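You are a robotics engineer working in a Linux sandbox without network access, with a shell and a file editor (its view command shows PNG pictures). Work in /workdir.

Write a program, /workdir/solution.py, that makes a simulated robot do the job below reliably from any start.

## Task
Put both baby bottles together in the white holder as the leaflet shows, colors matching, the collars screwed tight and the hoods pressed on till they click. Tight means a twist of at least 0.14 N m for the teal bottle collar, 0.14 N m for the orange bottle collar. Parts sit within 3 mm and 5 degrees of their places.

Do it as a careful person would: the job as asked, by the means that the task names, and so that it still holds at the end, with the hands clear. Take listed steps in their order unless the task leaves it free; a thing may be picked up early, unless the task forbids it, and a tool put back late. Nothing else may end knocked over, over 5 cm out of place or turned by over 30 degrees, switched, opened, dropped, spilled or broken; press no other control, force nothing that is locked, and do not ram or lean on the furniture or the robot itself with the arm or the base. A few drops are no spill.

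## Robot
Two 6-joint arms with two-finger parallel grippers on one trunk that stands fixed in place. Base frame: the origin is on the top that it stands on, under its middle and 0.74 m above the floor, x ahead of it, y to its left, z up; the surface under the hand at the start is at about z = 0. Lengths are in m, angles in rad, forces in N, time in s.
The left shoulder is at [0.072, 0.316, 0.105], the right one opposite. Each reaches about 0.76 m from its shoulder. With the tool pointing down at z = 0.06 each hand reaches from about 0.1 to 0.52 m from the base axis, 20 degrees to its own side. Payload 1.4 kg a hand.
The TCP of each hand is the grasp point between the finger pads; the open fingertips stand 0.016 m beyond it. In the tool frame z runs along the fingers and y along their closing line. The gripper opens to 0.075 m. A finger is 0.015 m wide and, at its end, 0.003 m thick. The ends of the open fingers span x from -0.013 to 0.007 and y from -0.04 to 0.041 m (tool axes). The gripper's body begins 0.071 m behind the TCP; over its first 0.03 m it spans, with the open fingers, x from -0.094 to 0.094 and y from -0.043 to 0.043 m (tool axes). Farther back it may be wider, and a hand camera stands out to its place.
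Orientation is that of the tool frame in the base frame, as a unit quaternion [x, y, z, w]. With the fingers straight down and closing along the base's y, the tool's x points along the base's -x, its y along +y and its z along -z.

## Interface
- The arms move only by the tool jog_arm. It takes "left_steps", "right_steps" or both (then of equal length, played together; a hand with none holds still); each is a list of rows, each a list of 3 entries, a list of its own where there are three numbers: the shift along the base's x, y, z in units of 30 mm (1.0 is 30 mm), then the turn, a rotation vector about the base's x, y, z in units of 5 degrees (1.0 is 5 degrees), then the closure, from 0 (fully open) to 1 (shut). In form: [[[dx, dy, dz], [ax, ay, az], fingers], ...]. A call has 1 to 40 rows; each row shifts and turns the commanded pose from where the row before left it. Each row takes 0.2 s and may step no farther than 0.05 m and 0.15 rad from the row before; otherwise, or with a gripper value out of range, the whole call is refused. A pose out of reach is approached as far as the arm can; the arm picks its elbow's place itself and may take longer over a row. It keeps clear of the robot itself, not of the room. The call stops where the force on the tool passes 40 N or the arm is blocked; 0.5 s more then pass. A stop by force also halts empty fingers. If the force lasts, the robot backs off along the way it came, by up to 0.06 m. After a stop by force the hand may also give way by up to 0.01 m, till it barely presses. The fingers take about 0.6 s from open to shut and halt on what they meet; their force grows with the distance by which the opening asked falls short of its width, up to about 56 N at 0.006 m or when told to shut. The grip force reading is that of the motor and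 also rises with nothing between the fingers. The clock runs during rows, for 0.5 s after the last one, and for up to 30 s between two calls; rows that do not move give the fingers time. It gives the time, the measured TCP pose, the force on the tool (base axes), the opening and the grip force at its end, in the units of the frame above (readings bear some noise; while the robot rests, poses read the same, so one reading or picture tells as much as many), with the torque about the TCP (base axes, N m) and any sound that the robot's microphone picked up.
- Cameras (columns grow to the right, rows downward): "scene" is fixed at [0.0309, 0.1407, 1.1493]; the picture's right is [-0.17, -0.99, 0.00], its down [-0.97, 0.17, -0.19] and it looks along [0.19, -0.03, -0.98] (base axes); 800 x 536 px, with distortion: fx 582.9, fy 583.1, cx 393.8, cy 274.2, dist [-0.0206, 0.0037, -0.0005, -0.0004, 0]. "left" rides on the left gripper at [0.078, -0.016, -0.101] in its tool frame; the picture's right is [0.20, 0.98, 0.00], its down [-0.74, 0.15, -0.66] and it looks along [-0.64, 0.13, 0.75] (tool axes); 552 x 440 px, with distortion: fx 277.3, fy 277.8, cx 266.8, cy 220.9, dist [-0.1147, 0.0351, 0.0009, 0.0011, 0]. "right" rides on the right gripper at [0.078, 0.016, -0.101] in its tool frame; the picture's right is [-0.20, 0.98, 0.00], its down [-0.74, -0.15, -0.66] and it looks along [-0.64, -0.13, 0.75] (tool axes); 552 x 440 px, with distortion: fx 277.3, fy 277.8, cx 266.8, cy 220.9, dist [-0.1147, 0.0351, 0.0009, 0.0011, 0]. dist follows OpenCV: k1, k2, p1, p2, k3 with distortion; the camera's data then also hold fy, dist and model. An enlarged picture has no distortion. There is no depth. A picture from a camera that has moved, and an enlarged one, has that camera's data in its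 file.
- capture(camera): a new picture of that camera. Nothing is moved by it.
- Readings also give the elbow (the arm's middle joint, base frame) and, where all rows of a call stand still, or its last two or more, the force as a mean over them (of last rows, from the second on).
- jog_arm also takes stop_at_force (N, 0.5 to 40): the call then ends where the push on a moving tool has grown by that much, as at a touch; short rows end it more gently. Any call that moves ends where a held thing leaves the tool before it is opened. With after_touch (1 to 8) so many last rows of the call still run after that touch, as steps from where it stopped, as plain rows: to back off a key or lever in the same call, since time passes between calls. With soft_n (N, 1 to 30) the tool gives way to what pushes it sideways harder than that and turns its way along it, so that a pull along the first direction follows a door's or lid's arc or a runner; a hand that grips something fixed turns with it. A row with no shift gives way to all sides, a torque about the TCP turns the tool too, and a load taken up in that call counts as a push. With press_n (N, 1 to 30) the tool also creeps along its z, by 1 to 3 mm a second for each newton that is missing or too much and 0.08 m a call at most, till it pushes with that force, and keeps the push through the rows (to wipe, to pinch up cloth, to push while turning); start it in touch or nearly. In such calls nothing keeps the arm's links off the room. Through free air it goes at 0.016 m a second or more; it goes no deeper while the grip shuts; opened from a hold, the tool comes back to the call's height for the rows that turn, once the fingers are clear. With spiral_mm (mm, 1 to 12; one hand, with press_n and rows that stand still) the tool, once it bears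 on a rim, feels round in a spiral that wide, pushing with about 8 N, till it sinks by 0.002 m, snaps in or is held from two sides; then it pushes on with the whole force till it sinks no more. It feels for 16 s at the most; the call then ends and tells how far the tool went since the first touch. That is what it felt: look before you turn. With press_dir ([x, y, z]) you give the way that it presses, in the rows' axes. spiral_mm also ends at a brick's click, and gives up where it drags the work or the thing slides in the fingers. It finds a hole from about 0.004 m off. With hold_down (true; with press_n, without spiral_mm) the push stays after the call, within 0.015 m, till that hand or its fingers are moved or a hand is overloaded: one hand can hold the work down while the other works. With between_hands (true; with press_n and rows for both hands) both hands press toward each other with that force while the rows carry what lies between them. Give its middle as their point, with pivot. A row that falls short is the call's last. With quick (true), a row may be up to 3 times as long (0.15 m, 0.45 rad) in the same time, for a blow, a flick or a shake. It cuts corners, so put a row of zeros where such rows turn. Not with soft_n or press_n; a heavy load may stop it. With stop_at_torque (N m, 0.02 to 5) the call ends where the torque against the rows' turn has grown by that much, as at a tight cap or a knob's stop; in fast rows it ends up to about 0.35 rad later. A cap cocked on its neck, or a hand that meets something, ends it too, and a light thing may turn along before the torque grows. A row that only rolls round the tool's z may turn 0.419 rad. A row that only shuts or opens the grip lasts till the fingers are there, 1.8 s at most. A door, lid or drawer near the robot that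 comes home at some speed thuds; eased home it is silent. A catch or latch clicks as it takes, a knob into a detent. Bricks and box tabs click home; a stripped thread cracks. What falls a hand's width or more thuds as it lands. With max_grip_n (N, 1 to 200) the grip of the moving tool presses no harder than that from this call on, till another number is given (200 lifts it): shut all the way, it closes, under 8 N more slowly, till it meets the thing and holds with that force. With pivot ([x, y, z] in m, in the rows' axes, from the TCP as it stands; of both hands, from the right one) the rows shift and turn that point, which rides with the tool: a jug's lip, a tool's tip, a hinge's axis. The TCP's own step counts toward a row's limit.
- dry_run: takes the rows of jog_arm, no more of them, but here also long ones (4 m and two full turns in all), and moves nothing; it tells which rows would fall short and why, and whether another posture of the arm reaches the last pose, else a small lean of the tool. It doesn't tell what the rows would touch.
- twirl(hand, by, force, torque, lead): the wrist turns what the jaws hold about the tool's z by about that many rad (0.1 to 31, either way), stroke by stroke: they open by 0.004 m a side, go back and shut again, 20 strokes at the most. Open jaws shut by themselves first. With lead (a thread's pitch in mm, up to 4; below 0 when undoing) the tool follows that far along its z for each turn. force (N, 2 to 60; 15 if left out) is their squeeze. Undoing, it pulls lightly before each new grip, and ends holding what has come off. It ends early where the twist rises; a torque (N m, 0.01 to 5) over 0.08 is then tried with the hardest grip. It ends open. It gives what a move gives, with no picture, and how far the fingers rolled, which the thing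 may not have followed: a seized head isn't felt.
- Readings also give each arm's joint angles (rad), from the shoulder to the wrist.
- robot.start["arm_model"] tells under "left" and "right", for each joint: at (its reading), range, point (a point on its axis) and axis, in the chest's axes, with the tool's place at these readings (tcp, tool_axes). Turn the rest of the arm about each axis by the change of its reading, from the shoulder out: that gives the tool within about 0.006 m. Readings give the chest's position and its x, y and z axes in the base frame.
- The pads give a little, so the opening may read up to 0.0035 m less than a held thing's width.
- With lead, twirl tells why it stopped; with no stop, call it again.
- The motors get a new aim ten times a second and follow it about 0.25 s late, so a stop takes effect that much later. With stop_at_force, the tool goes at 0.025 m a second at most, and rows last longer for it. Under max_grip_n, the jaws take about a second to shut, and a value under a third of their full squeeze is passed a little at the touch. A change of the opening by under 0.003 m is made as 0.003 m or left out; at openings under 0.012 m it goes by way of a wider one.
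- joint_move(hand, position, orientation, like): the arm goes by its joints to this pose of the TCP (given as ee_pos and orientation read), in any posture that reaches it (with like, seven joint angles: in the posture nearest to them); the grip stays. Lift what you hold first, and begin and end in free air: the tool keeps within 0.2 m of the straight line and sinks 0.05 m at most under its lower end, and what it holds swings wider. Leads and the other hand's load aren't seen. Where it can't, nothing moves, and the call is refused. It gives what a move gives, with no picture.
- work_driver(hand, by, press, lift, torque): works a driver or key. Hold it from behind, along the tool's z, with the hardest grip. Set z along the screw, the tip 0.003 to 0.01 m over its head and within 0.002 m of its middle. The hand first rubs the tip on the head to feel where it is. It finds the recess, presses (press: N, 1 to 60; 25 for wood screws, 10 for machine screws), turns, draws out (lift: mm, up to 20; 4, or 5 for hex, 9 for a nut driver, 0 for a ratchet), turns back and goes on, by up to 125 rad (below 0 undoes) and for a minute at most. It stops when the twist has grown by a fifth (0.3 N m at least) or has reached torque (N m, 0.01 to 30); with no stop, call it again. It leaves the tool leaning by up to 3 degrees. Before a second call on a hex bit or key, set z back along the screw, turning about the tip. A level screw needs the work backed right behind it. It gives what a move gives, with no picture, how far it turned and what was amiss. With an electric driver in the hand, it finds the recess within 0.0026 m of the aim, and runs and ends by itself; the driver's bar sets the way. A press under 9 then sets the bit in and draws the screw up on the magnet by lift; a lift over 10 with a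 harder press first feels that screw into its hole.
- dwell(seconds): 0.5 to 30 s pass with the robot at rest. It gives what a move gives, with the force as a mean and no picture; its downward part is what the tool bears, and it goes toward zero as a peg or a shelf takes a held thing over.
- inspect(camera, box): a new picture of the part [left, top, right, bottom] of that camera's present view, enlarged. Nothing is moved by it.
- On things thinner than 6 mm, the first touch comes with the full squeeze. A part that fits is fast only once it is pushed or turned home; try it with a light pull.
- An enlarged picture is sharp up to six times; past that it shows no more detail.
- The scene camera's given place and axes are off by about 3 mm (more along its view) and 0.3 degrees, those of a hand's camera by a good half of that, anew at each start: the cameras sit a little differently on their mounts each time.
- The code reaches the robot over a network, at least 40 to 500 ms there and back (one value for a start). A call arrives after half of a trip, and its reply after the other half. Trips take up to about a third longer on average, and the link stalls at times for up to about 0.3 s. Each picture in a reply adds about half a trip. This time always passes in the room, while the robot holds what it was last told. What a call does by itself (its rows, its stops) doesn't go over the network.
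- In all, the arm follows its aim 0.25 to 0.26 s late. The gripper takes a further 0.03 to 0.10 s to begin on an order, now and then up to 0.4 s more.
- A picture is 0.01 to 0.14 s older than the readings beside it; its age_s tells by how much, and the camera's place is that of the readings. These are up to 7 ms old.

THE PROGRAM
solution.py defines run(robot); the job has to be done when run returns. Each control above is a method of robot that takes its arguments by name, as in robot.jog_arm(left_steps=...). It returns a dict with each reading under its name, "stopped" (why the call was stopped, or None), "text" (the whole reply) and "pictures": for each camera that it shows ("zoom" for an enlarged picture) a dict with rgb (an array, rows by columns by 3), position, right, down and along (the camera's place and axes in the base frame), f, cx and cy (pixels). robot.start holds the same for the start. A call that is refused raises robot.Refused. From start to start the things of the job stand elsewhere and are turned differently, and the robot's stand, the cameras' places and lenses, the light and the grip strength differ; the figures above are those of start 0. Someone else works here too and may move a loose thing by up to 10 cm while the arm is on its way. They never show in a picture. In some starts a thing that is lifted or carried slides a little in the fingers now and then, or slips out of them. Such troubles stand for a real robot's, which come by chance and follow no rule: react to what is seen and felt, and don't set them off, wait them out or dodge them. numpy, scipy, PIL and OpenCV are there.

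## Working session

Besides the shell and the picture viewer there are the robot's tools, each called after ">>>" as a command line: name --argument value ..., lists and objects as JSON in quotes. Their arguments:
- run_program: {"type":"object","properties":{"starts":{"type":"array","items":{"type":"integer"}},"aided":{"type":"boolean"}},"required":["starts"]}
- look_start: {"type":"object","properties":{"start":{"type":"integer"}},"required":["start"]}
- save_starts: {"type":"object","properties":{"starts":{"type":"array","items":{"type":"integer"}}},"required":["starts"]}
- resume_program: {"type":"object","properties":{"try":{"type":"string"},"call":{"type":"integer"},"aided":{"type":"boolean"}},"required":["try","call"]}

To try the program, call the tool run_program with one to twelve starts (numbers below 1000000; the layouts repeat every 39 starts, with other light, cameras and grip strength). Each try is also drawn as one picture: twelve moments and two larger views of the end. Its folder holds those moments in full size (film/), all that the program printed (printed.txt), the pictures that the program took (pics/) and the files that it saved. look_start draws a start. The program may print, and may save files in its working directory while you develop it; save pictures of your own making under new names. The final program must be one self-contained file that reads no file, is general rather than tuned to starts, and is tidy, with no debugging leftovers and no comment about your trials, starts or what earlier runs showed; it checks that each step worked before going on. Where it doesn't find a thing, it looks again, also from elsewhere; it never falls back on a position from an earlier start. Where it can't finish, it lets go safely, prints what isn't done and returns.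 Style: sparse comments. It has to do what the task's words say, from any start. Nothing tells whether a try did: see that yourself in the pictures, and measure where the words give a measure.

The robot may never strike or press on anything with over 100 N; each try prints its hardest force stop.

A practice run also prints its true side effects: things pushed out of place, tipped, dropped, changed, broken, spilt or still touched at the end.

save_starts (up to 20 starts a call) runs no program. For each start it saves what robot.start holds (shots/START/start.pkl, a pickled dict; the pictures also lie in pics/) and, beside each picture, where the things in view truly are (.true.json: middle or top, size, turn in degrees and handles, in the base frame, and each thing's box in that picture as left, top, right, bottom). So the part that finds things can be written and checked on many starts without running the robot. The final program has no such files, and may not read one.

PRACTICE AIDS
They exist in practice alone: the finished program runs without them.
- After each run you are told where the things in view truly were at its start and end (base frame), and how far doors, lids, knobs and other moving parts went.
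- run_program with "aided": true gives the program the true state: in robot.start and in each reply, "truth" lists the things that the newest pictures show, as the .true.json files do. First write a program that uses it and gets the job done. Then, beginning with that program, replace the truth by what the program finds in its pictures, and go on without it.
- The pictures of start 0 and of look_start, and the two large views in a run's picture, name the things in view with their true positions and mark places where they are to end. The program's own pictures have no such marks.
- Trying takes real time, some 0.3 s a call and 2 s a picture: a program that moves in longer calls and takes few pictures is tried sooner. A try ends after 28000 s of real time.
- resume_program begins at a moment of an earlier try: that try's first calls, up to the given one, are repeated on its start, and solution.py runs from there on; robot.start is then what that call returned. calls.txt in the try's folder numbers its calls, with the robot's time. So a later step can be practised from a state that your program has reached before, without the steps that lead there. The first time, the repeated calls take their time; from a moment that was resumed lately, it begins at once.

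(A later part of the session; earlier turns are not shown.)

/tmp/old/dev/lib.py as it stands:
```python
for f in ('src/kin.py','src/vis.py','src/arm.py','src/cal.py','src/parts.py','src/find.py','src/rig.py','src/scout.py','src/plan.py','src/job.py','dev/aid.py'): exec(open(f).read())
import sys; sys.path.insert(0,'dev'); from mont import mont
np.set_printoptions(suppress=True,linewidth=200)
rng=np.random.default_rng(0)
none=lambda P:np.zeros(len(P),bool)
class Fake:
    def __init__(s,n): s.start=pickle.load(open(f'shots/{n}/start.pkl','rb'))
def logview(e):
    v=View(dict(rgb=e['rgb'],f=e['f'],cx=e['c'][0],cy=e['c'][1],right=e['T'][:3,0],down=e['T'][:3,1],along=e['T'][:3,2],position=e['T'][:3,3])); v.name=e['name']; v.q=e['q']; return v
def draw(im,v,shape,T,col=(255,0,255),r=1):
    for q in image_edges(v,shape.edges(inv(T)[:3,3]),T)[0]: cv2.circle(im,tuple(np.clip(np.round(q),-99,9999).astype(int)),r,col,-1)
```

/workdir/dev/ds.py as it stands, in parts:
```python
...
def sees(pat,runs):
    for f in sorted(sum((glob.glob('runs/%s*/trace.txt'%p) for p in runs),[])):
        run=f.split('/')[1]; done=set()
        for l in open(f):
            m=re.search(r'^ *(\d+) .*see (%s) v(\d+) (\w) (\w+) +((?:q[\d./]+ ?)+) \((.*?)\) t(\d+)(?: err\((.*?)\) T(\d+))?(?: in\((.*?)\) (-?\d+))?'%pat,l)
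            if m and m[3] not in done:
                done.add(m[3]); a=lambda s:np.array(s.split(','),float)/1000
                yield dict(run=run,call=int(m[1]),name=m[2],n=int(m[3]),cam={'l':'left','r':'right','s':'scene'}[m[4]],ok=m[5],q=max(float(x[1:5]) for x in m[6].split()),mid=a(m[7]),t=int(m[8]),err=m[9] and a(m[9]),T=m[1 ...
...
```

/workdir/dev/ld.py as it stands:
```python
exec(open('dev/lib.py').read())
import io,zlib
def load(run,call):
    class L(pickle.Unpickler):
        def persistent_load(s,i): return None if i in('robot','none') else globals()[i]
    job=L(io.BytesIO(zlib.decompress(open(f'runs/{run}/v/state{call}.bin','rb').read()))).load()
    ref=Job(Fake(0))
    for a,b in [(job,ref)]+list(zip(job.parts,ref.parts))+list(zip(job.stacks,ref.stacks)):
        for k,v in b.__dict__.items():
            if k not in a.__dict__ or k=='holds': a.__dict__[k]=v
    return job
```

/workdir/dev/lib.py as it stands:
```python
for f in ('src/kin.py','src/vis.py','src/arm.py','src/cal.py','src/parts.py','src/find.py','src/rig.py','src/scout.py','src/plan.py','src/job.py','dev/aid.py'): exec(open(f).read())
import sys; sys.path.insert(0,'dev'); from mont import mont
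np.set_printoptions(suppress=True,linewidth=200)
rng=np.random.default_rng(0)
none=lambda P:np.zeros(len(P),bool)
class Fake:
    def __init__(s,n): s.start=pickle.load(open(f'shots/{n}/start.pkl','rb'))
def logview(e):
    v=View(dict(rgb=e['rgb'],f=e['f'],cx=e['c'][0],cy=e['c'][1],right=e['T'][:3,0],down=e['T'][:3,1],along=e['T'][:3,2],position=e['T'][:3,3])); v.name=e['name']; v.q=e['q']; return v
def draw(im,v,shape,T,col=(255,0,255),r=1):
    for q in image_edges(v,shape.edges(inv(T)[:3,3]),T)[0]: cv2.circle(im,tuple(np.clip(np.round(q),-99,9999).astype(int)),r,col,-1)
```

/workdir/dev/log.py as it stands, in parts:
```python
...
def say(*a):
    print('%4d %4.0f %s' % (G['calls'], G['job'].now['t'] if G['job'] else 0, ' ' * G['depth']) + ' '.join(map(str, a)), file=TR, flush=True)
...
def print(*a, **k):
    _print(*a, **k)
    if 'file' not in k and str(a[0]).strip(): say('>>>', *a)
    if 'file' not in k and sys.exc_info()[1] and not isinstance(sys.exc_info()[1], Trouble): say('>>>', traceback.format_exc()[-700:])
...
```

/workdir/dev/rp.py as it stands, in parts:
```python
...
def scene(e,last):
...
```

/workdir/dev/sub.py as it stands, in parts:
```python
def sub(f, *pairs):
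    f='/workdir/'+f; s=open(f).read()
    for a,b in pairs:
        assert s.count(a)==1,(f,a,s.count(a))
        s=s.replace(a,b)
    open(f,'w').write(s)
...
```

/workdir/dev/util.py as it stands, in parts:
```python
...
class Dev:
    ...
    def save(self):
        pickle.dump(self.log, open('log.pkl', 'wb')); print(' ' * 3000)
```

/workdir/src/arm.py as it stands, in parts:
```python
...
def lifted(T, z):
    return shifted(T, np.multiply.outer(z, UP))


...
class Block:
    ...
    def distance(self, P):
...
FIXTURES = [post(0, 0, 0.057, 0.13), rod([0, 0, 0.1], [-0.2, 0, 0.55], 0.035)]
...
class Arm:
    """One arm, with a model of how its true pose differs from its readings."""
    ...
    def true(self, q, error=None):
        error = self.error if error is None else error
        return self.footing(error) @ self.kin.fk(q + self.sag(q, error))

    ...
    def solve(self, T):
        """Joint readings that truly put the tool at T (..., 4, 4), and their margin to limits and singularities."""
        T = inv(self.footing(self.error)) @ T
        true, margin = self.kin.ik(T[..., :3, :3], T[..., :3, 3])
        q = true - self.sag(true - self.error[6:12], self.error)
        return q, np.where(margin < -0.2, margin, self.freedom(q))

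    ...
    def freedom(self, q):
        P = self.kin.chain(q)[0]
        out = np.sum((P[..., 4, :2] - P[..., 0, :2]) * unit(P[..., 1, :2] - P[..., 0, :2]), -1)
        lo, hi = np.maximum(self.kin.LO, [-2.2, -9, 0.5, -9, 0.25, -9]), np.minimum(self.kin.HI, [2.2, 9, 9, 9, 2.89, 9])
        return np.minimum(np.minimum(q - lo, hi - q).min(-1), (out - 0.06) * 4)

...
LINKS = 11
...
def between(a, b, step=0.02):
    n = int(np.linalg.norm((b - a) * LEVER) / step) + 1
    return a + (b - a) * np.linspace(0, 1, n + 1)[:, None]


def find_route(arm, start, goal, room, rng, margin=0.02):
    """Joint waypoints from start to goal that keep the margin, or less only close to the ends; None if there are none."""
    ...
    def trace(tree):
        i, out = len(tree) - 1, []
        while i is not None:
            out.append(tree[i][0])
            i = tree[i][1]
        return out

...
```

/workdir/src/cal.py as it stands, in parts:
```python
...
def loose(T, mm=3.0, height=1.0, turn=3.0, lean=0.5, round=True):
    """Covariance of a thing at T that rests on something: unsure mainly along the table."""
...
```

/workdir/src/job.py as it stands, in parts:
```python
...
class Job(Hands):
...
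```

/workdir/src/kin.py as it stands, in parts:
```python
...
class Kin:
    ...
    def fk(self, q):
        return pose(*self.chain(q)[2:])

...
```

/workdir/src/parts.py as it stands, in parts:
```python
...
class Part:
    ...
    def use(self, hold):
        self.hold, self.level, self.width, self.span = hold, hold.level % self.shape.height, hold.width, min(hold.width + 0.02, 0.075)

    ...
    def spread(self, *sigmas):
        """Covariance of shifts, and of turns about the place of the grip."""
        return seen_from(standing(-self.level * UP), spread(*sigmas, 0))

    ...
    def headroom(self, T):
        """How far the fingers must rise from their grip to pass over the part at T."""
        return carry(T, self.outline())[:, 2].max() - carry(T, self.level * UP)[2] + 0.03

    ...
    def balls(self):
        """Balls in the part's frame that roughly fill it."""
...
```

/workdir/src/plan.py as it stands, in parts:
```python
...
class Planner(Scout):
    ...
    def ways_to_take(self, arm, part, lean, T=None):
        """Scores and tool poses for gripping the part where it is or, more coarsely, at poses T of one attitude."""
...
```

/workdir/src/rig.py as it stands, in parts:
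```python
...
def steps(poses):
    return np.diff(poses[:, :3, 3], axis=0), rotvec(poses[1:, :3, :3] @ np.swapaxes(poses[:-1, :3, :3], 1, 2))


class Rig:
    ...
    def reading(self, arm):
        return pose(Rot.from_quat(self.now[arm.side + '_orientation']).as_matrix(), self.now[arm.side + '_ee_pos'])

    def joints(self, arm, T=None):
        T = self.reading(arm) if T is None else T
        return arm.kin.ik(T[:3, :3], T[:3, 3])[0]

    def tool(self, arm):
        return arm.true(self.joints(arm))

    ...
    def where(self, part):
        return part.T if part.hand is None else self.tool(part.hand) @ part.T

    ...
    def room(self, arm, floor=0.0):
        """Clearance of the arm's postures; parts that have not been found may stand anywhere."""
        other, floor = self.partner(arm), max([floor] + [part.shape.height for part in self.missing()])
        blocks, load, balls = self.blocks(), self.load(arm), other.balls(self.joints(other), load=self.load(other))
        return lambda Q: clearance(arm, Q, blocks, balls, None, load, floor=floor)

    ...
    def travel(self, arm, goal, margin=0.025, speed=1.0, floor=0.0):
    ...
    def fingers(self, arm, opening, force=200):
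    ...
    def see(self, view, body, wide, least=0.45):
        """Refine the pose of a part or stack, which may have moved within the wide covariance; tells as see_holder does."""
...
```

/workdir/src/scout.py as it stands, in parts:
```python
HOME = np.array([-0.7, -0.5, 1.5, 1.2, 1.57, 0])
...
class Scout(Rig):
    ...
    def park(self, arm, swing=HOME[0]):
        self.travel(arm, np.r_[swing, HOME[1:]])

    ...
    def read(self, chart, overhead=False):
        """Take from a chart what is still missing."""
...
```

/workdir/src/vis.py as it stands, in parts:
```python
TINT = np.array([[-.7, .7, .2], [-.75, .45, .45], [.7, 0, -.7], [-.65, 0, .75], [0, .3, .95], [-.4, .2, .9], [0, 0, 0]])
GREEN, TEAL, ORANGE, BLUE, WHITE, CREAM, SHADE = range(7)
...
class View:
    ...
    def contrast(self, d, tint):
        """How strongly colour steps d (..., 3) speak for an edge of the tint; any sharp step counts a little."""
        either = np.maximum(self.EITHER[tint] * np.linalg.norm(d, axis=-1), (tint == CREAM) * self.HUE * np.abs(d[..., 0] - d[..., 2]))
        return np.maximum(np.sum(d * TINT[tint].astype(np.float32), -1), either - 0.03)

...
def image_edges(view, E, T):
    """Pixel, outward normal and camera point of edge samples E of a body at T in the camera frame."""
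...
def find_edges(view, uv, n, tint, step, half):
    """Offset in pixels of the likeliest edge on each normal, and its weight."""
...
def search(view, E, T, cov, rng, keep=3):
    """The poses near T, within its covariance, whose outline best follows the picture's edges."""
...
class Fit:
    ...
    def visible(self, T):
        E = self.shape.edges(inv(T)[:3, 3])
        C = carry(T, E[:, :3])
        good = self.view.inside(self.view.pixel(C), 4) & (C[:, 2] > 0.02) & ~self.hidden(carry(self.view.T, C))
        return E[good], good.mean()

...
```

View /tmp/m.png

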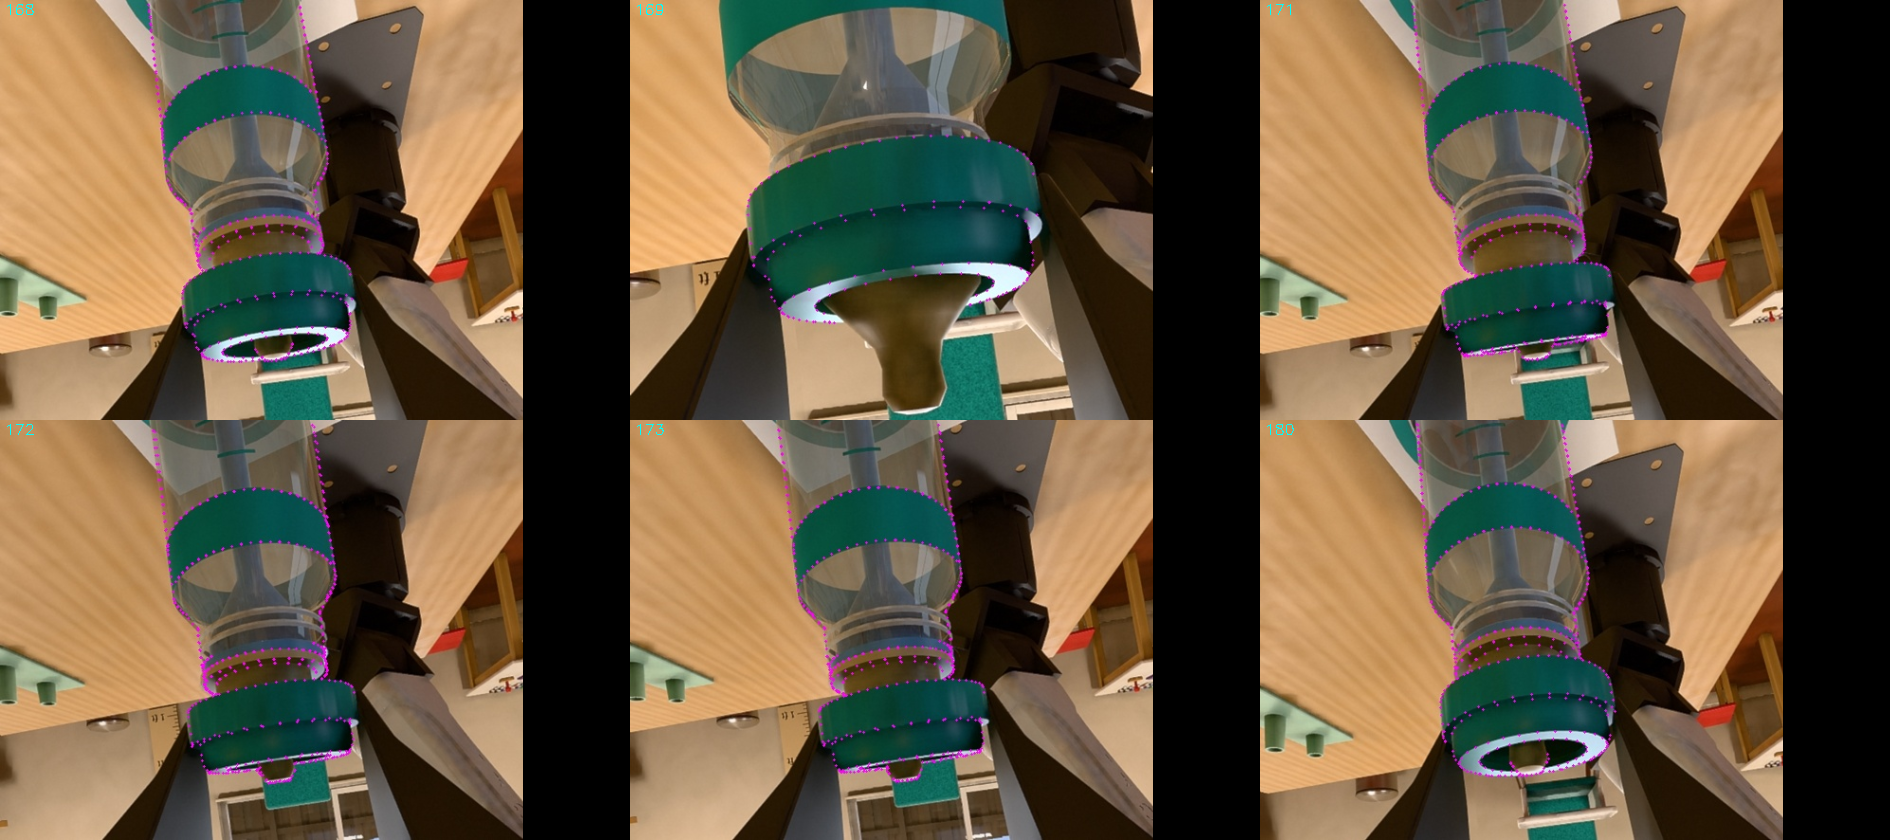

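```bash
cd /workdir && for s in 104 111 112 109; do echo == $s; ./tr 033_start$s '.' 150 | grep -B7 'slipped out' | grep -v -e plan -e '->'; done; grep -h 'slipped out' runs/03[0-2]*/trace.txt | wc -l
```

```text
== 104
 705 1443 take L teat 0.70
 709 1451  see teat v257 l Y  q0.71/1.00 q0.74/1.00 (171,578,17) t0 err(-7,-2,-2) T0
 715 1457  lower Y (-0.3,0.4,-0.3) [0. 0. 2.]
 719 1463  !! stopped in row 1 (left hand): the held thing left the tool; the commanded pose is now the measured one None
 719 1463 >>> Trouble: the teat slipped out
--
 737 1482    + teat (173,580,19) t0 err(-5,-1,-0) T0
 739 1491 take L teat 0.70
 743 1496  see teat v269 l Y  q0.80/1.00 q0.75/1.00 (171,579,17) t0 err(-7,-2,-2) T0
 749 1503  lower Y (0.6,-0.4,-1.4) [-1.  2. -0.]
 754 1510  !! stopped in row 1 (left hand): the held thing left the tool; the commanded pose is now the measured one None
 754 1510 >>> Trouble: the teat slipped out
== 111
 223  363 take L teat 0.70
 227  370  see teat v68 l Y  q0.63/1.00 q0.62/1.00 (342,314,19) t0 err(3,-3,-0) T0
 232  376  lower Y (0.5,0.5,0.2) [-0.  1.  1.]
 236  381  !! stopped in row 1 (left hand): the held thing left the tool; the commanded pose is now the measured one None
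 236  381 >>> Trouble: the teat slipped out
--
 256  400    + teat (340,316,19) t0 err(2,-2,-0) T0
 258  408 take L teat 0.70
 262  414  see teat v80 l Y  q0.64/1.00 q0.63/1.00 (341,314,19) t0 err(3,-4,-0) T0
 268  419  lower Y (-0.3,0.2,0.3) [ 0. -1.  1.]
 271  424  !! stopped in row 1 (left hand): the held thing left the tool; the commanded pose is now the measured one None
 271  424 >>> Trouble: the teat slipped out
== 112
 346  661 take L teat 0.52
 350  668  see teat v102 l Y  q0.82/1.00 q0.82/1.00 (433,49,18) t0 err(3,1,-1) T0
 356  673  lower Y (-0.7,0.9,0.1) [1. 0. 0.]
 362  680  !! stopped in row 1 (left hand): the held thing left the tool; the commanded pose is now the measured one None
 362  680 >>> Trouble: the teat slipped out
--
 380  699    + teat (432,49,19) t0 err(3,0,-0) T0
 382  708 take L teat 0.52
 386  715  see teat v114 l Y  q0.83/1.00 q0.83/1.00 (431,49,18) t0 err(2,-0,-1) T0
 392  721  lower Y (0.4,-0.8,-0.7) [-4.  0. -1.]
 398  728  !! stopped in row 1 (left hand): the held thing left the tool; the commanded pose is now the measured one None
 398  728 >>> Trouble: the teat slipped out
== 109
 541 1102 take R teal hood -0.17
 546 1112  see teal hood v118 r Y  q1.00/1.00 (167,-251,25) t0 err(-10,3,1) T0
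 552 1120  lower Y (0.2,0.1,-0.1) [-0.  0.  0.]
 554 1124  shut 53.1
 555 1126  !! stopped in row 7 (right hand): the held thing left the tool; the commanded pose is now the measured one None
 555 1126 >>> Trouble: the teal hood slipped out
1
```

```bash
cd /workdir && for s in 104 105 107 109 110 111 112; do echo == $s; ./tr 033_start$s '.' 130 | grep -A12 'take . teat' | grep -e take -e 'see teat' -e lower -e '!!' -e Trouble; done | cut -c1-130 | awk '/take|==/{n=0} {n++} n<5 || /!!|Trouble|lower N/'; diff <(sed -n '/^Hold = /,/hood.: /p' dev/solution_032.py) <(sed -n '/^Hold = /,/hood.: /p' src/parts.py); grep -h -B1 -A3 'take . teat' runs/032*/trace.txt | grep shut | awk '{print $NF}' | tr '\n' ' '; grep -c 'lower N' runs/03[23]*/trace.txt | tr '\n' ' '
```

```text
== 104
 675 1399 take L teat 0.52
 679 1408  see teat v251 l Y  q0.82/1.00 q0.82/1.00 (177,196,19) t0 err(-5,-0,-0) T0
 685 1415  lower Y (-0.1,-0.1,-0.5) [0. 1. 2.]
 686 1418  !! stopped in row 1 (left hand): the held thing left the tool; the commanded pose is now the measured one None
 705 1443 take L teat 0.70
 709 1451  see teat v257 l Y  q0.71/1.00 q0.74/1.00 (171,578,17) t0 err(-7,-2,-2) T0
 715 1457  lower Y (-0.3,0.4,-0.3) [0. 0. 2.]
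 719 1463  !! stopped in row 1 (left hand): the held thing left the tool; the commanded pose is now the measured one None
 719 1463 >>> Trouble: the teat slipped out
 739 1491 take L teat 0.70
 743 1496  see teat v269 l Y  q0.80/1.00 q0.75/1.00 (171,579,17) t0 err(-7,-2,-2) T0
 749 1503  lower Y (0.6,-0.4,-1.4) [-1.  2. -0.]
 754 1510  !! stopped in row 1 (left hand): the held thing left the tool; the commanded pose is now the measured one None
 754 1510 >>> Trouble: the teat slipped out
 774 1538 take L teat 0.70
 779 1544  see teat v281 l Y  q0.76/1.00 q0.75/1.00 (171,580,17) t0 err(-7,-2,-2) T0
 785 1551  lower Y (0.9,-1.0,-0.6) [-1.  0. -0.]
 794 1562  see teat v283 l N  q0.47/0.90 q0.51/0.91 (170,580,70) t0 err(-7,-2,-2) T1 in(-0.2,0.0,8.6) -40
== 105
 401  725 take R teat 0.70
 406  736  see teat v141 r Y  q0.71/1.00 q0.72/1.00 (443,40,15) t1 err(1,5,-4) T0
 412  743  lower Y (0.2,0.3,0.5) [ 0. -0.  1.]
 418  751  see teat v143 r Y  q0.72/0.89 q0.71/0.89 (442,40,67) t1 err(0,5,-4) T0 in(-0.4,0.1,7.3) -40
 435  772 take R teat 0.70
 440  780  see teat v147 r Y  q0.76/1.00 q0.77/1.00 (448,-37,16) t1 err(2,3,-3) T0
 446  787  lower Y (0.9,-0.2,0.8) [-2. -2.  1.]
 448  790  !! stopped in row 1 (right hand): the held thing left the tool; the commanded pose is now the measured one None
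== 107
 237  375 take R teat 0.70
 242  390  see teat v67 r Y  q0.75/1.00 q0.72/1.00 (196,264,11) t1 err(5,-8,-8) T0
 248  396  lower Y (0.1,0.4,-0.3) [-0. -0. -0.]
 253  402  see teat v69 r N  q0.58/0.87 q0.56/0.86 (196,264,62) t1 err(6,-7,-8) T0 in(-0.7,0.0,6.6) -40
 267  420 take L teat 0.70
 272  433  see teat v73 l Y  q0.79/1.00 q0.79/1.00 (284,-212,19) t0 err(3,-6,-0) T0
 277  438  lower Y (-0.8,-0.2,0.6) [ 0. -0.  1.]
 284  447  see teat v75 l Y  q0.80/0.90 q0.85/0.90 (285,-213,72) t0 err(3,-4,-0) T0 in(-2.0,-0.7,7.1) -40
== 109
 214  426 take L teat 0.70
 218  435  see teat v67 l Y  q0.79/1.00 q0.76/1.00 (252,329,18) t0 err(-2,1,-1) T0
 223  443  lower Y (0.6,0.1,-0.1) [0. 0. 1.]
 224  446  !! stopped in row 1 (left hand): the held thing left the tool; the commanded pose is now the measured one None
 242  474 take L teat -2.09
 246  487  see teat v73 l Y  q0.66/1.00 q0.74/1.00 (405,390,12) t115 err(-1,0,-0) T115
 252  495  lower Y (-0.4,0.0,-0.4) [ 0. -0.  2.]
 258  504  see teat v75 l Y  q0.61/0.73 q0.61/0.73 (407,388,64) t115 err(-0,-1,-2) T115 in(3.0,0.5,8.4) 120
 268  528 take L teat 1.40
 272  538  see teat v77 l Y  q0.91/1.00 (286,60,12) t114 err(-3,0,-0) T115
 278  547  lower Y (0.3,0.1,-1.9) [ 0. -1.  1.]
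 280  551  !! stopped in row 1 (left hand): the held thing left the tool; the commanded pose is now the measured one None
== 110
 229  426 take L teat 0.70
 233  437  see teat v69 l Y  q0.74/1.00 q0.73/1.00 (530,267,16) t0 err(-0,1,-3) T0
 239  444  lower Y (0.0,-0.5,0.3) [-1.  0. -0.]
 245  454  see teat v71 l Y  q0.69/0.88 q0.64/0.92 (531,268,66) t1 err(-0,2,-4) T0 in(0.3,-0.4,7.4) -40
 259  475 take L teat 0.70
 263  482  see teat v75 l Y  q0.74/1.00 q0.73/1.00 (299,382,18) t0 err(0,1,-1) T0
 268  490  lower Y (-0.6,0.7,-0.4) [-0. -1.  1.]
 270  494  !! stopped in row 1 (left hand): the held thing left the tool; the commanded pose is now the measured one None
== 111
 223  363 take L teat 0.70
 227  370  see teat v68 l Y  q0.63/1.00 q0.62/1.00 (342,314,19) t0 err(3,-3,-0) T0
 232  376  lower Y (0.5,0.5,0.2) [-0.  1.  1.]
 236  381  !! stopped in row 1 (left hand): the held thing left the tool; the commanded pose is now the measured one None
 236  381 >>> Trouble: the teat slipped out
 258  408 take L teat 0.70
 262  414  see teat v80 l Y  q0.64/1.00 q0.63/1.00 (341,314,19) t0 err(3,-4,-0) T0
 268  419  lower Y (-0.3,0.2,0.3) [ 0. -1.  1.]
 271  424  !! stopped in row 1 (left hand): the held thing left the tool; the commanded pose is now the measured one None
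 271  424 >>> Trouble: the teat slipped out
 293  451 take L teat 0.70
 297  456  see teat v92 l Y  q0.63/1.00 q0.61/1.00 (339,315,19) t0 err(3,-4,-0) T0
 303  462  lower Y (-1.2,0.1,-0.2) [-3.  2. -1.]
 305  466  !! stopped in row 1 (left hand): the held thing left the tool; the commanded pose is now the measured one None
 331  495 take R teat 0.52
 336  506  see teat v99 r Y  q0.79/1.00 q0.79/1.00 (393,-197,19) t0 err(0,-0,-0) T0
 342  512  lower Y (-0.7,0.1,-0.1) [ 2.  1. -0.]
 348  520  see teat v101 r Y  q0.74/0.83 q0.76/0.83 (393,-195,71) t1 err(0,-0,-1) T0 in(-0.5,0.3,7.6) -31
== 112
 346  661 take L teat 0.52
 350  668  see teat v102 l Y  q0.82/1.00 q0.82/1.00 (433,49,18) t0 err(3,1,-1) T0
 356  673  lower Y (-0.7,0.9,0.1) [1. 0. 0.]
 362  680  !! stopped in row 1 (left hand): the held thing left the tool; the commanded pose is now the measured one None
 362  680 >>> Trouble: the teat slipped out
 382  708 take L teat 0.52
 386  715  see teat v114 l Y  q0.83/1.00 q0.83/1.00 (431,49,18) t0 err(2,-0,-1) T0
 392  721  lower Y (0.4,-0.8,-0.7) [-4.  0. -1.]
 398  728  !! stopped in row 1 (left hand): the held thing left the tool; the commanded pose is now the measured one None
 398  728 >>> Trouble: the teat slipped out
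 418  756 take L teat 0.52
 423  764  see teat v126 l N  q0.09/1.00 q0.21/1.00 (431,49,19) t0 err(71,23,-0) T0
 423  764 >>> Trouble: the teat is not where it was
 442  790 take L teat 0.52
 447  797  see teat v137 l Y  q0.74/1.00 q0.73/1.00 (362,26,19) t0 err(2,-0,-0) T0
 453  803  lower Y (0.1,-0.4,-0.1) [0. 1. 2.]
 458  810  see teat v139 l Y  q0.62/0.83 q0.64/0.83 (362,27,71) t1 err(2,-0,-0) T0 in(-0.3,0.5,6.1) -30
 474  830 take L teat 0.70
 478  836  see teat v143 l Y  q0.75/1.00 q0.75/1.00 (86,100,19) t0 err(4,0,0) T0
 484  841  lower Y (-0.6,-1.4,-0.0) [1. 1. 2.]
 491  850  see teat v145 l N  q0.57/0.93 q0.49/0.93 (86,100,72) t0 err(4,-1,0) T0 in(-0.2,0.0,8.6) -40
1c1
< Hold = namedtuple('Hold', 'level tip width merit squeeze give skew aside', defaults=(0.55, 20, 0.0, 0.0, 0.0))
---
> Hold = namedtuple('Hold', 'level tip width merit squeeze give stop skew aside', defaults=(0.55, 20, 0.0, 0.0, 0.0, 0.0))
5c5
<          'teat': [Hold(0.015, 0.008, 0.033, 0.75, 7, 0.005), Hold(0.034, 0.01, 0.013, 0.55, 11, 0.001)],
---
>          'teat': [Hold(0.015, 0.008, 0.033, 0.75, 7, 0.005, 0.0275), Hold(0.034, 0.01, 0.013, 0.55, 11, 0.001)],
26.1 26.6 26.6 24.4 25.9 26.3 25.6 24.6 24.7 26.4 27.3 26.7 28.0 27.0 27.7 27.2 26.4 26.2 25.5 27.2 runs/032_start100/trace.txt:0 runs/032_start101/trace.txt:0 runs/032_start102/trace.txt:0 runs/032_start103/trace.txt:0 runs/032_start95/trace.txt:0 runs/032_start96/trace.txt:0 runs/032_start97/trace.txt:0 runs/032_start98/trace.txt:0 runs/032_start99/trace.txt:0 runs/033_start104/trace.txt:0 runs/033_start105/trace.txt:0 runs/033_start106/trace.txt:0 runs/033_start107/trace.txt:0 runs/033_start108/trace.txt:0 runs/033_start109/trace.txt:0 runs/033_start110/trace.txt:0 runs/033_start111/trace.txt:0 runs/033_start112/trace.txt:0 
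```

```bash
cd /workdir && cat > dev/lw.py <<'E'
import re,sys,glob,collections
for pat in sys.argv[1:]:
    D=collections.defaultdict(list)
    for f in sorted(glob.glob('runs/%s*/trace.txt'%pat)):
        cur=None; shut=None
        for l in open(f):
            m=re.search(r' place . (?:\w+ )?(\w+) \w+-stack',l)
            if (s:=re.search(r'shut ([\d.]+)',l)): shut=s[1]
            if ' take ' in l: shut=None
            if m: cur=[0,shut,f.split('/')[1][9:]]; D[m[1]].append(cur)
            elif cur and re.search(r' (sits|take|set_aside|survey)',l): cur=None
            elif cur and ' lower ' in l: cur[0]+=1
    for k,v in D.items(): print(pat,k,len(v),'retried:',[tuple(x) for x in v if x[0]>1])
E
python dev/lw.py 030 031 032 033
```

```text
030 bottle 18 retried: [(2, '54.0', '84')]
030 vent 22 retried: []
030 teat 17 retried: [(2, '25.9', '84'), (2, '26.1', '89')]
030 collar 14 retried: []
030 hood 13 retried: []
031 collar 2 retried: []
031 hood 2 retried: []
032 bottle 18 retried: [(2, '52.0', '96')]
032 vent 18 retried: []
032 teat 19 retried: [(2, '26.6', '101'), (5, '24.6', '103'), (2, '24.7', '103'), (2, '26.7', '96')]
032 collar 18 retried: [(2, '55.1', '97'), (2, '55.1', '99')]
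032 hood 18 retried: []
033 bottle 16 retried: [(2, '53.7', '106')]
033 vent 15 retried: []
033 teat 14 retried: [(2, None, '111')]
033 collar 15 retried: [(2, '54.8', '105'), (5, '54.9', '105'), (2, '53.5', '105'), (2, '54.6', '107'), (2, '54.1', '111')]
033 hood 14 retried: []
```

```bash
cd /workdir && cat > dev/t1.py <<'E'
exec(open('dev/ld.py').read())
job=load('033_start106',364); arm=job.arms['right']; part=next(p for p in job.parts if p.name=='short vent'); part.use(part.holds[0])
score,tools=job.ways_to_take(arm,part,1.2217); tool=tools[np.argmax(score)]; print(score.round(2))
q=arm.solve(lifted(tool,part.headroom(part.T)))[0]; print('goal',q.round(2),arm.kin.fk(q).round(3))
C,r=arm.balls(q,0.062)
for b in FIXTURES:
    d=b.distance(C)-r; i=d.argmin(); print(b.T[:3,3].round(2),i,d[i].round(3),C[i].round(3),'links',d[:LINKS].round(3))
q0=job.joints(arm); print('from',q0.round(2))
L=job.arms['left']; T=L.kin.fk(HOME); job.now['left_orientation']=Rot.from_matrix(T[:3,:3]).as_quat(); job.now['left_ee_pos']=T[:3,3]
path=find_route(arm,q0,q,job.room(arm),job.rng,0.025); print(np.round(path,2))
for a,b in zip(path,path[1:]):
    Q=between(a,b); C,r=arm.balls(Q,0.062); print([ (b.distance(C)-r).min().round(3) for b in FIXTURES[:3]], arm.freedom(Q).min())
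print(arm.kin.LO,arm.kin.HI)
E
OMP_NUM_THREADS=1 python dev/t1.py; cat src/kin.py | sed -n 40,99p
```

```text
[-0.55 -0.64 -0.73  0.47  0.97  0.09 -0.91 -0.82 -0.73 -0.64 -0.55]
goal [ 1.61  0.65  1.17  1.21  1.75 -1.01] [[ 0.855 -0.49   0.171  0.108]
 [-0.512 -0.851  0.12   0.137]
 [ 0.087 -0.19  -0.978  0.082]
 [ 0.     0.     0.     1.   ]]
[0. 0. 0.] 26 0.047 [0.064 0.099 0.111] links [0.147 0.125 0.127 0.142 0.189 0.179 0.166 0.156 0.15  0.148 0.131]
[-0.1   0.    0.32] 26 0.07 [0.064 0.099 0.111] links [0.172 0.143 0.119 0.094 0.112 0.092 0.073 0.071 0.085 0.105 0.137]
[ 0.06 -0.3   0.  ] 0 -0.033 [ 0.067 -0.238  0.155] links [-0.033  0.031  0.097  0.153  0.195  0.228  0.257  0.292  0.331  0.365  0.404]
[0.06 0.3  0.  ] 46 0.033 [0.063 0.202 0.125] links [0.441 0.404 0.375 0.345 0.369 0.331 0.283 0.237 0.193 0.146 0.056]
[ 0.06 -0.3   0.  ] 0 0.088 [ 0.067 -0.238  0.155] links [0.088 0.14  0.196 0.246 0.295 0.31  0.323 0.342 0.367 0.389 0.399]
[0.06 0.3  0.  ] 33 0.069 [0.13  0.158 0.074] links [0.411 0.392 0.383 0.374 0.41  0.379 0.341 0.306 0.275 0.243 0.167]
from [-0.7  -0.5   1.49  1.2   1.57  0.  ]
[[-0.7  -0.5   1.49  1.2   1.57  0.  ]
 [ 1.37  0.3   1.1   1.25  1.73 -0.86]
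 [ 1.61  0.65  1.17  1.21  1.75 -1.01]]
[np.float64(0.151), np.float64(0.133), np.float64(-0.035)] 0.26775311283440195
[np.float64(0.047), np.float64(0.07), np.float64(-0.035)] 0.2891424084254788
[-2.583 -1.536  0.035 -1.536  0.035 -2.059] [3.019 2.059 3.054 1.536 3.107 2.059]
    LO = np.array([-2.583, -1.536, 0.035, -1.536, 0.035, -2.059])
    HI = np.array([3.019, 2.059, 3.054, 1.536, 3.107, 2.059])

    def __init__(self, side):
        self.s = 1.0 if side == 'right' else -1.0
        self.base = np.array([0.06, -0.3 * self.s, 0.105])

    def chain(self, q):
        """Joint points, joint axes and tool pose for joint angles q (..., 6)."""
        q = np.asarray(q, float)
        a = self.s * q[..., 0]
        zero = np.zeros_like(a)
        out = np.stack([np.cos(a), np.sin(a), zero], -1)
        lat = np.stack([-np.sin(a), np.cos(a), zero], -1)
        ray = lambda t: out * np.sin(t)[..., None] + UP * np.cos(t)[..., None]
        sh = self.base + 0.02 * out
        el = sh + self.UPPER * ray(q[..., 1])
        w4 = el + self.FORE * ray(q[..., 1] + q[..., 2] - self.BEND)
        phi = q[..., 1] + q[..., 2] + q[..., 3]
        d, n = ray(phi), ray(phi + np.pi / 2)
        w5 = w4 + self.WRIST * d
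        b = (self.s * (q[..., 4] - np.pi / 2))[..., None]
        z = d * np.cos(b) - lat * np.sin(b)
        y0 = lat * np.cos(b) + d * np.sin(b)
        c = (self.s * q[..., 5])[..., None]
        x = n * np.cos(c) + y0 * np.sin(c)
        R = np.stack([x, np.cross(z, x), z], -1)
        p = w5 + self.HAND * z + self.CRANK * x
        points = np.stack([self.base + 0 * sh, sh, el, w4, w5, w5], -2)
        axes = np.stack([self.s * UP + 0 * sh, lat, lat, lat, self.s * n, self.s * z], -2)
        return points, axes, R, p

    def fk(self, q):
        return pose(*self.chain(q)[2:])

    def ik(self, R, p):
        """Joint angles (..., 6) with the elbow up, and the margin to the nearest limit."""
        R, p = np.asarray(R, float), np.asarray(p, float)
        x, z = R[..., 0], R[..., 2]
        w = p - self.HAND * z - self.CRANK * x - self.base
        a = np.arctan2(w[..., 1], w[..., 0])
        zero = np.zeros_like(a)
        out = np.stack([np.cos(a), np.sin(a), zero], -1)
        lat = np.stack([-np.sin(a), np.cos(a), zero], -1)
        dot = lambda u, v: np.sum(u * v, -1)
        b = -np.arcsin(np.clip(dot(z, lat), -1, 1))
        phi = (np.arctan2(dot(z, out), z[..., 2] + zero) + 0.8) % (2 * np.pi) - 0.8
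        d = out * np.sin(phi)[..., None] + UP * np.cos(phi)[..., None]
        n = out * np.cos(phi)[..., None] - UP * np.sin(phi)[..., None]
        y0 = lat * np.cos(b)[..., None] + d * np.sin(b)[..., None]
        c = np.arctan2(dot(x, y0), dot(x, n))
        r = dot(w, out) - 0.02 - self.WRIST * np.sin(phi)
        h = w[..., 2] - self.WRIST * np.cos(phi)
        cos = (r * r + h * h - self.UPPER ** 2 - self.FORE ** 2) / (2 * self.UPPER * self.FORE)
        e = np.arccos(np.clip(cos, -1, 1))
        q2 = np.arctan2(r, h) - np.arctan2(self.FORE * np.sin(e), self.UPPER + self.FORE * np.cos(e))
        q3 = e + self.BEND
        q = np.stack([self.s * a, q2, q3, phi - q2 - q3, np.pi / 2 + self.s * b, self.s * c], -1)
        margin = np.minimum(q - self.LO, self.HI - q).min(-1)
        return q, np.minimum(margin, np.where(np.abs(cos) < 1, e - 0.3, -1.0))
```

```bash
cd /workdir && cat > dev/e_stall.py <<'E'


def _work(self):
    arm=self.arms['right']; L=self.arms['left']; part=next(p for p in self.parts if p.name=='short vent'); part.use(part.holds[0])
    self.park(L); self.fingers(arm,part.span)
    score,tools=self.ways_to_take(arm,part,1.2217); tool=tools[np.argmax(score)]; q=arm.solve(lifted(tool,part.headroom(part.T)))[0]
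    def rep():
        j=self.joints(arm); C,r=arm.balls(j); O,s=L.balls(self.joints(L)); D=np.linalg.norm(C[:,None]-O,axis=-1)-r[:,None]-s; i=np.unravel_index(D.argmin(),D.shape)
        say('at',j.round(2),'goal',q.round(2),self.tool(arm)[:3,3].round(3),'fix',[(int((b.distance(C)-r).argmin()),round((b.distance(C)-r).min(),3)) for b in FIXTURES],'other',i,D.min().round(3)); say(self.now['text'][:300])
    for home in (HOME,[-1.6,0.3,0.9,1.2,1.57,0]):
        self.travel(L,np.array(home))
        try: self.travel(arm,q)
        except Trouble as t: say(t)
        rep()
        s,t=steps(np.array([self.reading(arm),arm.kin.fk(q)])); say(self.robot.dry_run(right_steps=[[(s[0]/.03).tolist(),(np.degrees(t[0])/5).tolist(),arm.closure]])['text'][:600])
        self.park(arm)
Job.work=_work
E
./res 033_start106 364 dev/e_stall.py
```

```text
(no output)
```

>>> resume_program --try "033_start106" --call 364 --aided true

```text
start 106: the program ran to its end; ended at 666 s after 11 calls; force stops 0; side effects: none; picture: runs/034_start106/film.png
truly, at the start (base frame, m): bottle holder middle [0.29, 0.075, 0.016], turned -90.0 degrees; tall baby bottle middle [0.595, 0.354, 0.07], turned 23.0 degrees; long vent tube middle [0.333, 0.24, 0.017], turned 106.0 degrees; wide teat middle [0.195, 0.386, 0.019], turned -129.0 degrees; short baby bottle middle [0.101, 0.12, 0.045], turned -66.0 degrees; short vent tube middle [0.186, 0.271, 0.013], turned -140.0 degrees; wide teat middle [0.484, 0.353, 0.019], turned -166.0 degrees; teal bottle hood middle [0.429, 0.065, 0.024], turned -9.0 degrees; orange bottle collar middle [0.249, -0.328, 0.01], turned -49.0 degrees; orange bottle hood middle [0.129, -0.059, 0.024], turned -87.0 degrees; drying stand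 middle [0.41, 0.285, 0.023], turned -90.0 degrees; pink button rim middle [0.315, -0.49, 0.012], turned -90.0 degrees; blue button rim middle [0.245, -0.49, 0.012], turned -90.0 degrees; orange button rim middle [0.385, -0.56, 0.012], turned -90.0 degrees; leaflet middle [0.604, 0.05, 0.133], turned -90.0 degrees
truly, at the end (base frame, m): bottle holder middle [0.29, 0.075, 0.016], turned -90.0 degrees; tall baby bottle middle [0.289, 0.128, 0.076], turned -36.0 degrees; long vent tube middle [0.29, 0.129, 0.087], turned 134.0 degrees; wide teat middle [0.195, 0.386, 0.019], turned -129.0 degrees; short vent tube middle [0.153, 0.106, 0.013], turned -118.0 degrees; wide teat middle [0.484, 0.353, 0.019], turned -166.0 degrees; teal bottle collar middle [0.239, -0.202, 0.01], turned 3.0 degrees; teal bottle hood middle [0.429, 0.065, 0.024], turned -9.0 degrees; orange bottle collar middle [0.249, -0.328, 0.01], turned -49.0 degrees; orange bottle hood middle [0.129, -0.059, 0.024], turned -87.0 degrees; blue button rim middle [0.245, -0.49, 0.012], turned -90.0 degrees; pink button rim middle [0.315, -0.49, 0.012], turned -90.0 degrees; orange button rim middle [0.385, -0.56, 0.012], turned -90.0 degrees; green button rim middle [0.385, -0.63, 0.012], turned -90.0 degrees
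```

```bash
cd /workdir && cut -c1-700 runs/034_start106/trace.txt
```

```text
 369  643 the arm does not get there
 369  643 at [ 1.56  0.57  1.16  1.2   1.73 -0.98] goal [ 1.61  0.65  1.17  1.21  1.75 -1.01] [0.14  0.126 0.108] fix [(26, np.float64(0.06)), (26, np.float64(0.088)), (0, np.float64(-0.035)), (46, np.float64(0.04)), (0, np.float64(0.091)), (30, np.float64(0.106))] other (np.int64(10), np.int64(2)) 0.027
 369  643 t: 643.3
left_ee_pos: [0.2409, 0.4518, 0.3417]
left_orientation: [-0.306, 0.836, 0.155, 0.428]
left_force: [-0.4, -0.7, -0.8]
left_torque: [-0.04, 0.01, 0.03]
left_opening: 0.0299
left_gripper_force: 0.1
left_joint angles: [-0.698, -0.503, 0.0, 1.508, 1.194, 1.571, 0.003]
left_elbow: [-0.022, 0.231,
 369  643 right hand would fall short: row 1 (row 1: the arm would meet the other arm; short by 0.038 m and 0.122 rad; no clear posture reaches the last pose from here; it does with the tool turned by [0.227, -0.14, 0.017] rad about the base axes)
 372  659 at [ 1.61  0.65  1.16  1.21  1.74 -1.  ] goal [ 1.61  0.65  1.17  1.21  1.75 -1.01] [0.121 0.126 0.075] fix [(26, np.float64(0.047)), (7, np.float64(0.07)), (0, np.float64(-0.033)), (46, np.float64(0.032)), (0, np.float64(0.088)), (33, np.float64(0.068))] other (np.int64(10), np.int64(0)) 0.077
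 372  659 t: 659.4
left_ee_pos: [0.0499, 0.7334, 0.2969]
left_orientation: [0.667, -0.651, -0.259, -0.255]
left_force: [0.2, -0.5, -0.2]
left_torque: [0.01, -0.02, -0.04]
left_opening: 0.0299
left_gripper_force: 0.0
left_joint angles: [-1.595, 0.298, 0.0, 0.894, 1.206, 1.567, 0.0]
left_elbow: [0.0581, 0.3979,
 372  659 every row is in reach
 373  666 end 91 MB
```

```bash
cd /workdir && cp -r src src_old3 && cat dev/sub.py && python - <<'E'
exec(open('dev/sub.py').read())
sub('src/vis.py',("""        either = np.maximum(self.EITHER[tint] * np.linalg.norm(d, axis=-1), (tint == CREAM) * self.HUE * np.abs(d[..., 0] - d[..., 2]))
        return np.maximum(np.sum(d * TINT[tint].astype(np.float32), -1), either - 0.03)""",
"""        cold = d[..., 2] - d[..., 0]
        hue = np.where(tint == WHITE, 0.7 * cold, (tint == CREAM) * self.HUE * np.abs(cold))
        either = np.maximum(self.EITHER[tint] * np.linalg.norm(d, axis=-1), hue)
        return np.maximum(np.sum(d * TINT[tint].astype(np.float32), -1), either - 0.03)"""))
E
OMP_NUM_THREADS=1 python dev/rp.py 'bottle' 033 > /tmp/o1 2>&1 & OMP_NUM_THREADS=1 python dev/rp.py 'bottle' 032 > /tmp/o2 2>&1; wait; tail -2 /tmp/o1 /tmp/o2; awk '$9<0.62 || $7<0.6' /tmp/o1 /tmp/o2 | head -40
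```

```text
def sub(f, *pairs):
    f='/workdir/'+f; s=open(f).read()
    for a,b in pairs:
        assert s.count(a)==1,(f,a,s.count(a))
        s=s.replace(a,b)
    open(f,'w').write(s)
def cut(f, start, end, new):
    f='/workdir/'+f; s=open(f).read(); assert s.count(start)==1,(start,s.count(start)); a=s.index(start); b=s.index(end,a+1) if end else len(s)
    open(f,'w').write(s[:a]+new+s[b:])
04 68 short bottle True q 0.62 was 0.59 [-6. -1. -2.] was [-6. -1. -2.] [0.4 0.2 1.8]
05 35 tall bottle True q 0.48 was 0.45 [-0. -1. -1.] was [ 1. -1.  0.] 
05 52 tall bottle True q 0.48 was 0.45 [ 0. -2. -0.] was [-1.  0.  1.] 
05 69 tall bottle True q 0.48 was 0.44 [-0. -1. -1.] was [-0. -1.  0.] 
05 119 tall bottle True q 0.50 was 0.46 [-0. -1. -0.] was [-0. -1.  0.] 
05 121 tall bottle True q 0.51 was 0.50 [ 0. -0. -1.] was [-1. -1.  0.] [-0.2 -0.5  3.1]
10 35 short bottle True q 0.55 was 0.56 [-1.  1.  1.] was [-0.  2. -0.] [-0.3 -0.4  1.7]
10 43 tall bottle True q 0.56 was 0.57 [-1.  1. -2.] was [-0.  1. -2.] [-1.  -0.3  2.3]
12 62 short bottle True q 0.53 was 0.53 [ 2. -2.  2.] was [ 2. -2.  1.] 
12 64 short bottle True q 0.61 was 0.61 [ 1. -1.  2.] was [ 1. -1.  2.] [-0.5  0.8  2. ]
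[[0.48 0.51 0.7  0.75 0.79]
 [0.44 0.48 0.7  0.74 0.79]]
00 46 short bottle True q 0.54 was 0.53 [ 1. -1. -2.] was [ 1. -0. -2.] [-0.6 -0.9  2.3]
00 52 tall bottle True q 0.49 was 0.48 [ 1. -1. -2.] was [ 1. -2. -1.] 
00 54 tall bottle True q 0.58 was 0.55 [ 1. -1. -2.] was [ 1. -2. -2.] [ 0.  -0.6  3.3]
01 53 tall bottle True q 0.60 was 0.59 [-2.  2.  0.] was [-2.  1.  1.] [-0.7  0.4  3.6]
02 29 short bottle True q 0.55 was 0.55 [-7. -1. -1.] was [-6. -1. -1.] [ 0.8 -0.5  2.6]
02 35 tall bottle True q 0.64 was 0.61 [-6. -1.  0.] was [-6. -1.  1.] 
02 37 tall bottle True q 0.48 was 0.48 [-6. -1.  0.] was [-6. -1.  1.] [-0.1 -0.2  2.8]
95 42 tall bottle True q 0.48 was 0.45 [ 2. -2. -1.] was [ 2. -2. -1.] 
95 44 tall bottle True q 0.51 was 0.50 [ 1. -2. -1.] was [ 2. -3. -1.] [-0.5 -0.7  2.3]
97 34 short bottle True q 0.60 was 0.59 [ 4. -5. -1.] was [ 4. -5. -1.] 
97 36 short bottle True q 0.58 was 0.57 [ 5. -4. -1.] was [ 5. -5. -1.] [ 0.4 -0.2  1.9]
97 42 tall bottle True q 0.59 was 0.55 [ 5. -4. -2.] was [ 5. -4. -2.] 
97 44 tall bottle True q 0.53 was 0.53 [ 5. -3. -1.] was [ 5. -4. -2.] [-1.  -0.3  2.3]
[[0.48 0.52 0.67 0.72 0.77]
 [0.45 0.52 0.66 0.71 0.77]]tail: option used in invalid context -- 2
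```

```bash
cd /workdir && ls shots | tr '\n' ' '; cat > dev/t2.py <<'E'
exec(open('dev/lib.py').read())
import glob,json
eyes=[]
for d in sorted(glob.glob('shots/*/start.pkl')):
    s=pickle.load(open(d,'rb')); eyes.append(s['pictures']['scene']['position'])
eyes=np.array(eyes); print(len(eyes),np.percentile(eyes,[0,10,50,90,100],axis=0).round(2)); np.save('/tmp/eyes',eyes)
top={}
for f in glob.glob('shots/*/pics/*scene.true.json'):
    for o in (lambda j:j if isinstance(j,list) else j.get('things',j))(json.load(open(f))):
        try:
            m=o.get('middle') or o.get('centre'); z=m[2]+max(o['size'])/2 if o['size'][2]==max(o['size']) else m[2]+o['size'][2]/2
            if z>0.15: top.setdefault(o['name'],[]).append((round(z,2),round(m[0],2),round(m[1],2)))
        except Exception as e: print(o,e); raise SystemExit
for k,v in top.items(): print(k,len(v),sorted(v)[-3:],sorted(v,key=lambda x:x[1])[:2])
arm=Arm('right')
for q in (HOME,[0,-1.1,1.7,1.2,1.57,0],[0,0.2,0.6,1.3,1.57,0],[0,0.6,0.55,0.6,1.57,0]):
    q=np.array(q,float); C,r=arm.balls(q); print(q,arm.freedom(q).round(2),'low',(C[3:,2]-r[3:]).min().round(3),'high',(C[:,2]+r).max().round(2),'reach',(np.linalg.norm(C[:,:2]-arm.kin.base[:2],axis=1)+r).max().round(2))
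E
OMP_NUM_THREADS=1 python dev/t2.py
```

```text
0 1 10 11 12 13 14 15 16 17 18 19 2 20 21 22 23 24 25 26 27 28 29 3 30 31 32 33 34 35 36 37 38 4 5 6 7 8 9 39 [[-0.33 -0.86  0.84]
 [-0.18 -0.18  1.02]
 [-0.06  0.09  1.1 ]
 [ 0.04  0.27  1.43]
 [ 0.09  0.46  1.5 ]]
leaflet 21 [(0.27, 0.6, 0.1), (0.27, 0.6, 0.1), (0.27, 0.61, -0.0)] [(0.27, 0.57, -0.04), (0.27, 0.58, -0.01)]
[-0.7  -0.5   1.5   1.2   1.57  0.  ] 0.27 low 0.281 high 0.56 reach 0.26
[ 0.   -1.1   1.7   1.2   1.57  0.  ] -0.46 low 0.165 high 0.54 reach 0.31
[0.   0.2  0.6  1.3  1.57 0.  ] 0.1 low 0.309 high 0.63 reach 0.41
[0.   0.6  0.55 0.6  1.57 0.  ] 0.05 low 0.265 high 0.55 reach 0.62
```

```bash
cd /workdir && cat > dev/t3.py <<'E'
src=open('/workdir/dev/rp.py').read().split("if __name__")[0]; exec(src)
ims=[]
for run,n in (('033_start105',35),('032_start100',52),('032_start102',37),('033_start112',62)):
    e=next(e for e in sees(r'\w+ bottle',[run]) if e['n']==n)
    job,v,arm,body=scene(e,e); body.cov=body.spread(1.2,.5,1.2,.7,1.5) if body.hand else loose(body.T,3,1,4,.5)
    fits=[]; old=job.fit
    job.fit=lambda *a:(fits.append(old(*a)),fits[-1])[1]
    job.see(v,body,body.cov); f=fits[0]; E=f.visible(f.T)[0]; uv,nn,C=image_edges(v,E,f.T); d,w=find_edges(v,uv,nn,E[:,9].astype(int),1,4); d2,w2=find_edges(v,uv,nn,E[:,9].astype(int),2,6)
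    im=v.rgb.copy(); print(im.shape,f.quality)
    for p,a,b in zip(uv,d,w): cv2.circle(im,tuple(p.round().astype(int).tolist()),2,(0,255,0) if abs(a)<1.5 and b>.3 else (255,0,0) if b<.3 else (0,0,255),-1)
    k=min(950/im.shape[1],640/im.shape[0]); im=cv2.resize(im,None,fx=k,fy=k); o=np.zeros((640,950,3),np.uint8); o[:im.shape[0],:im.shape[1]]=im[:640,:950]; ims.append(o)
cv2.imwrite('/tmp/m.png',np.vstack([np.hstack(ims[:2]),np.hstack(ims[2:])])[...,::-1])
E
OMP_NUM_THREADS=1 python dev/t3.py
```

```text
(443, 552, 3) 0.4769371339533589
(443, 552, 3) 0.48441406400183784
(443, 552, 3) 0.47129621405942657
(443, 552, 3) 0.5255895531844867
```

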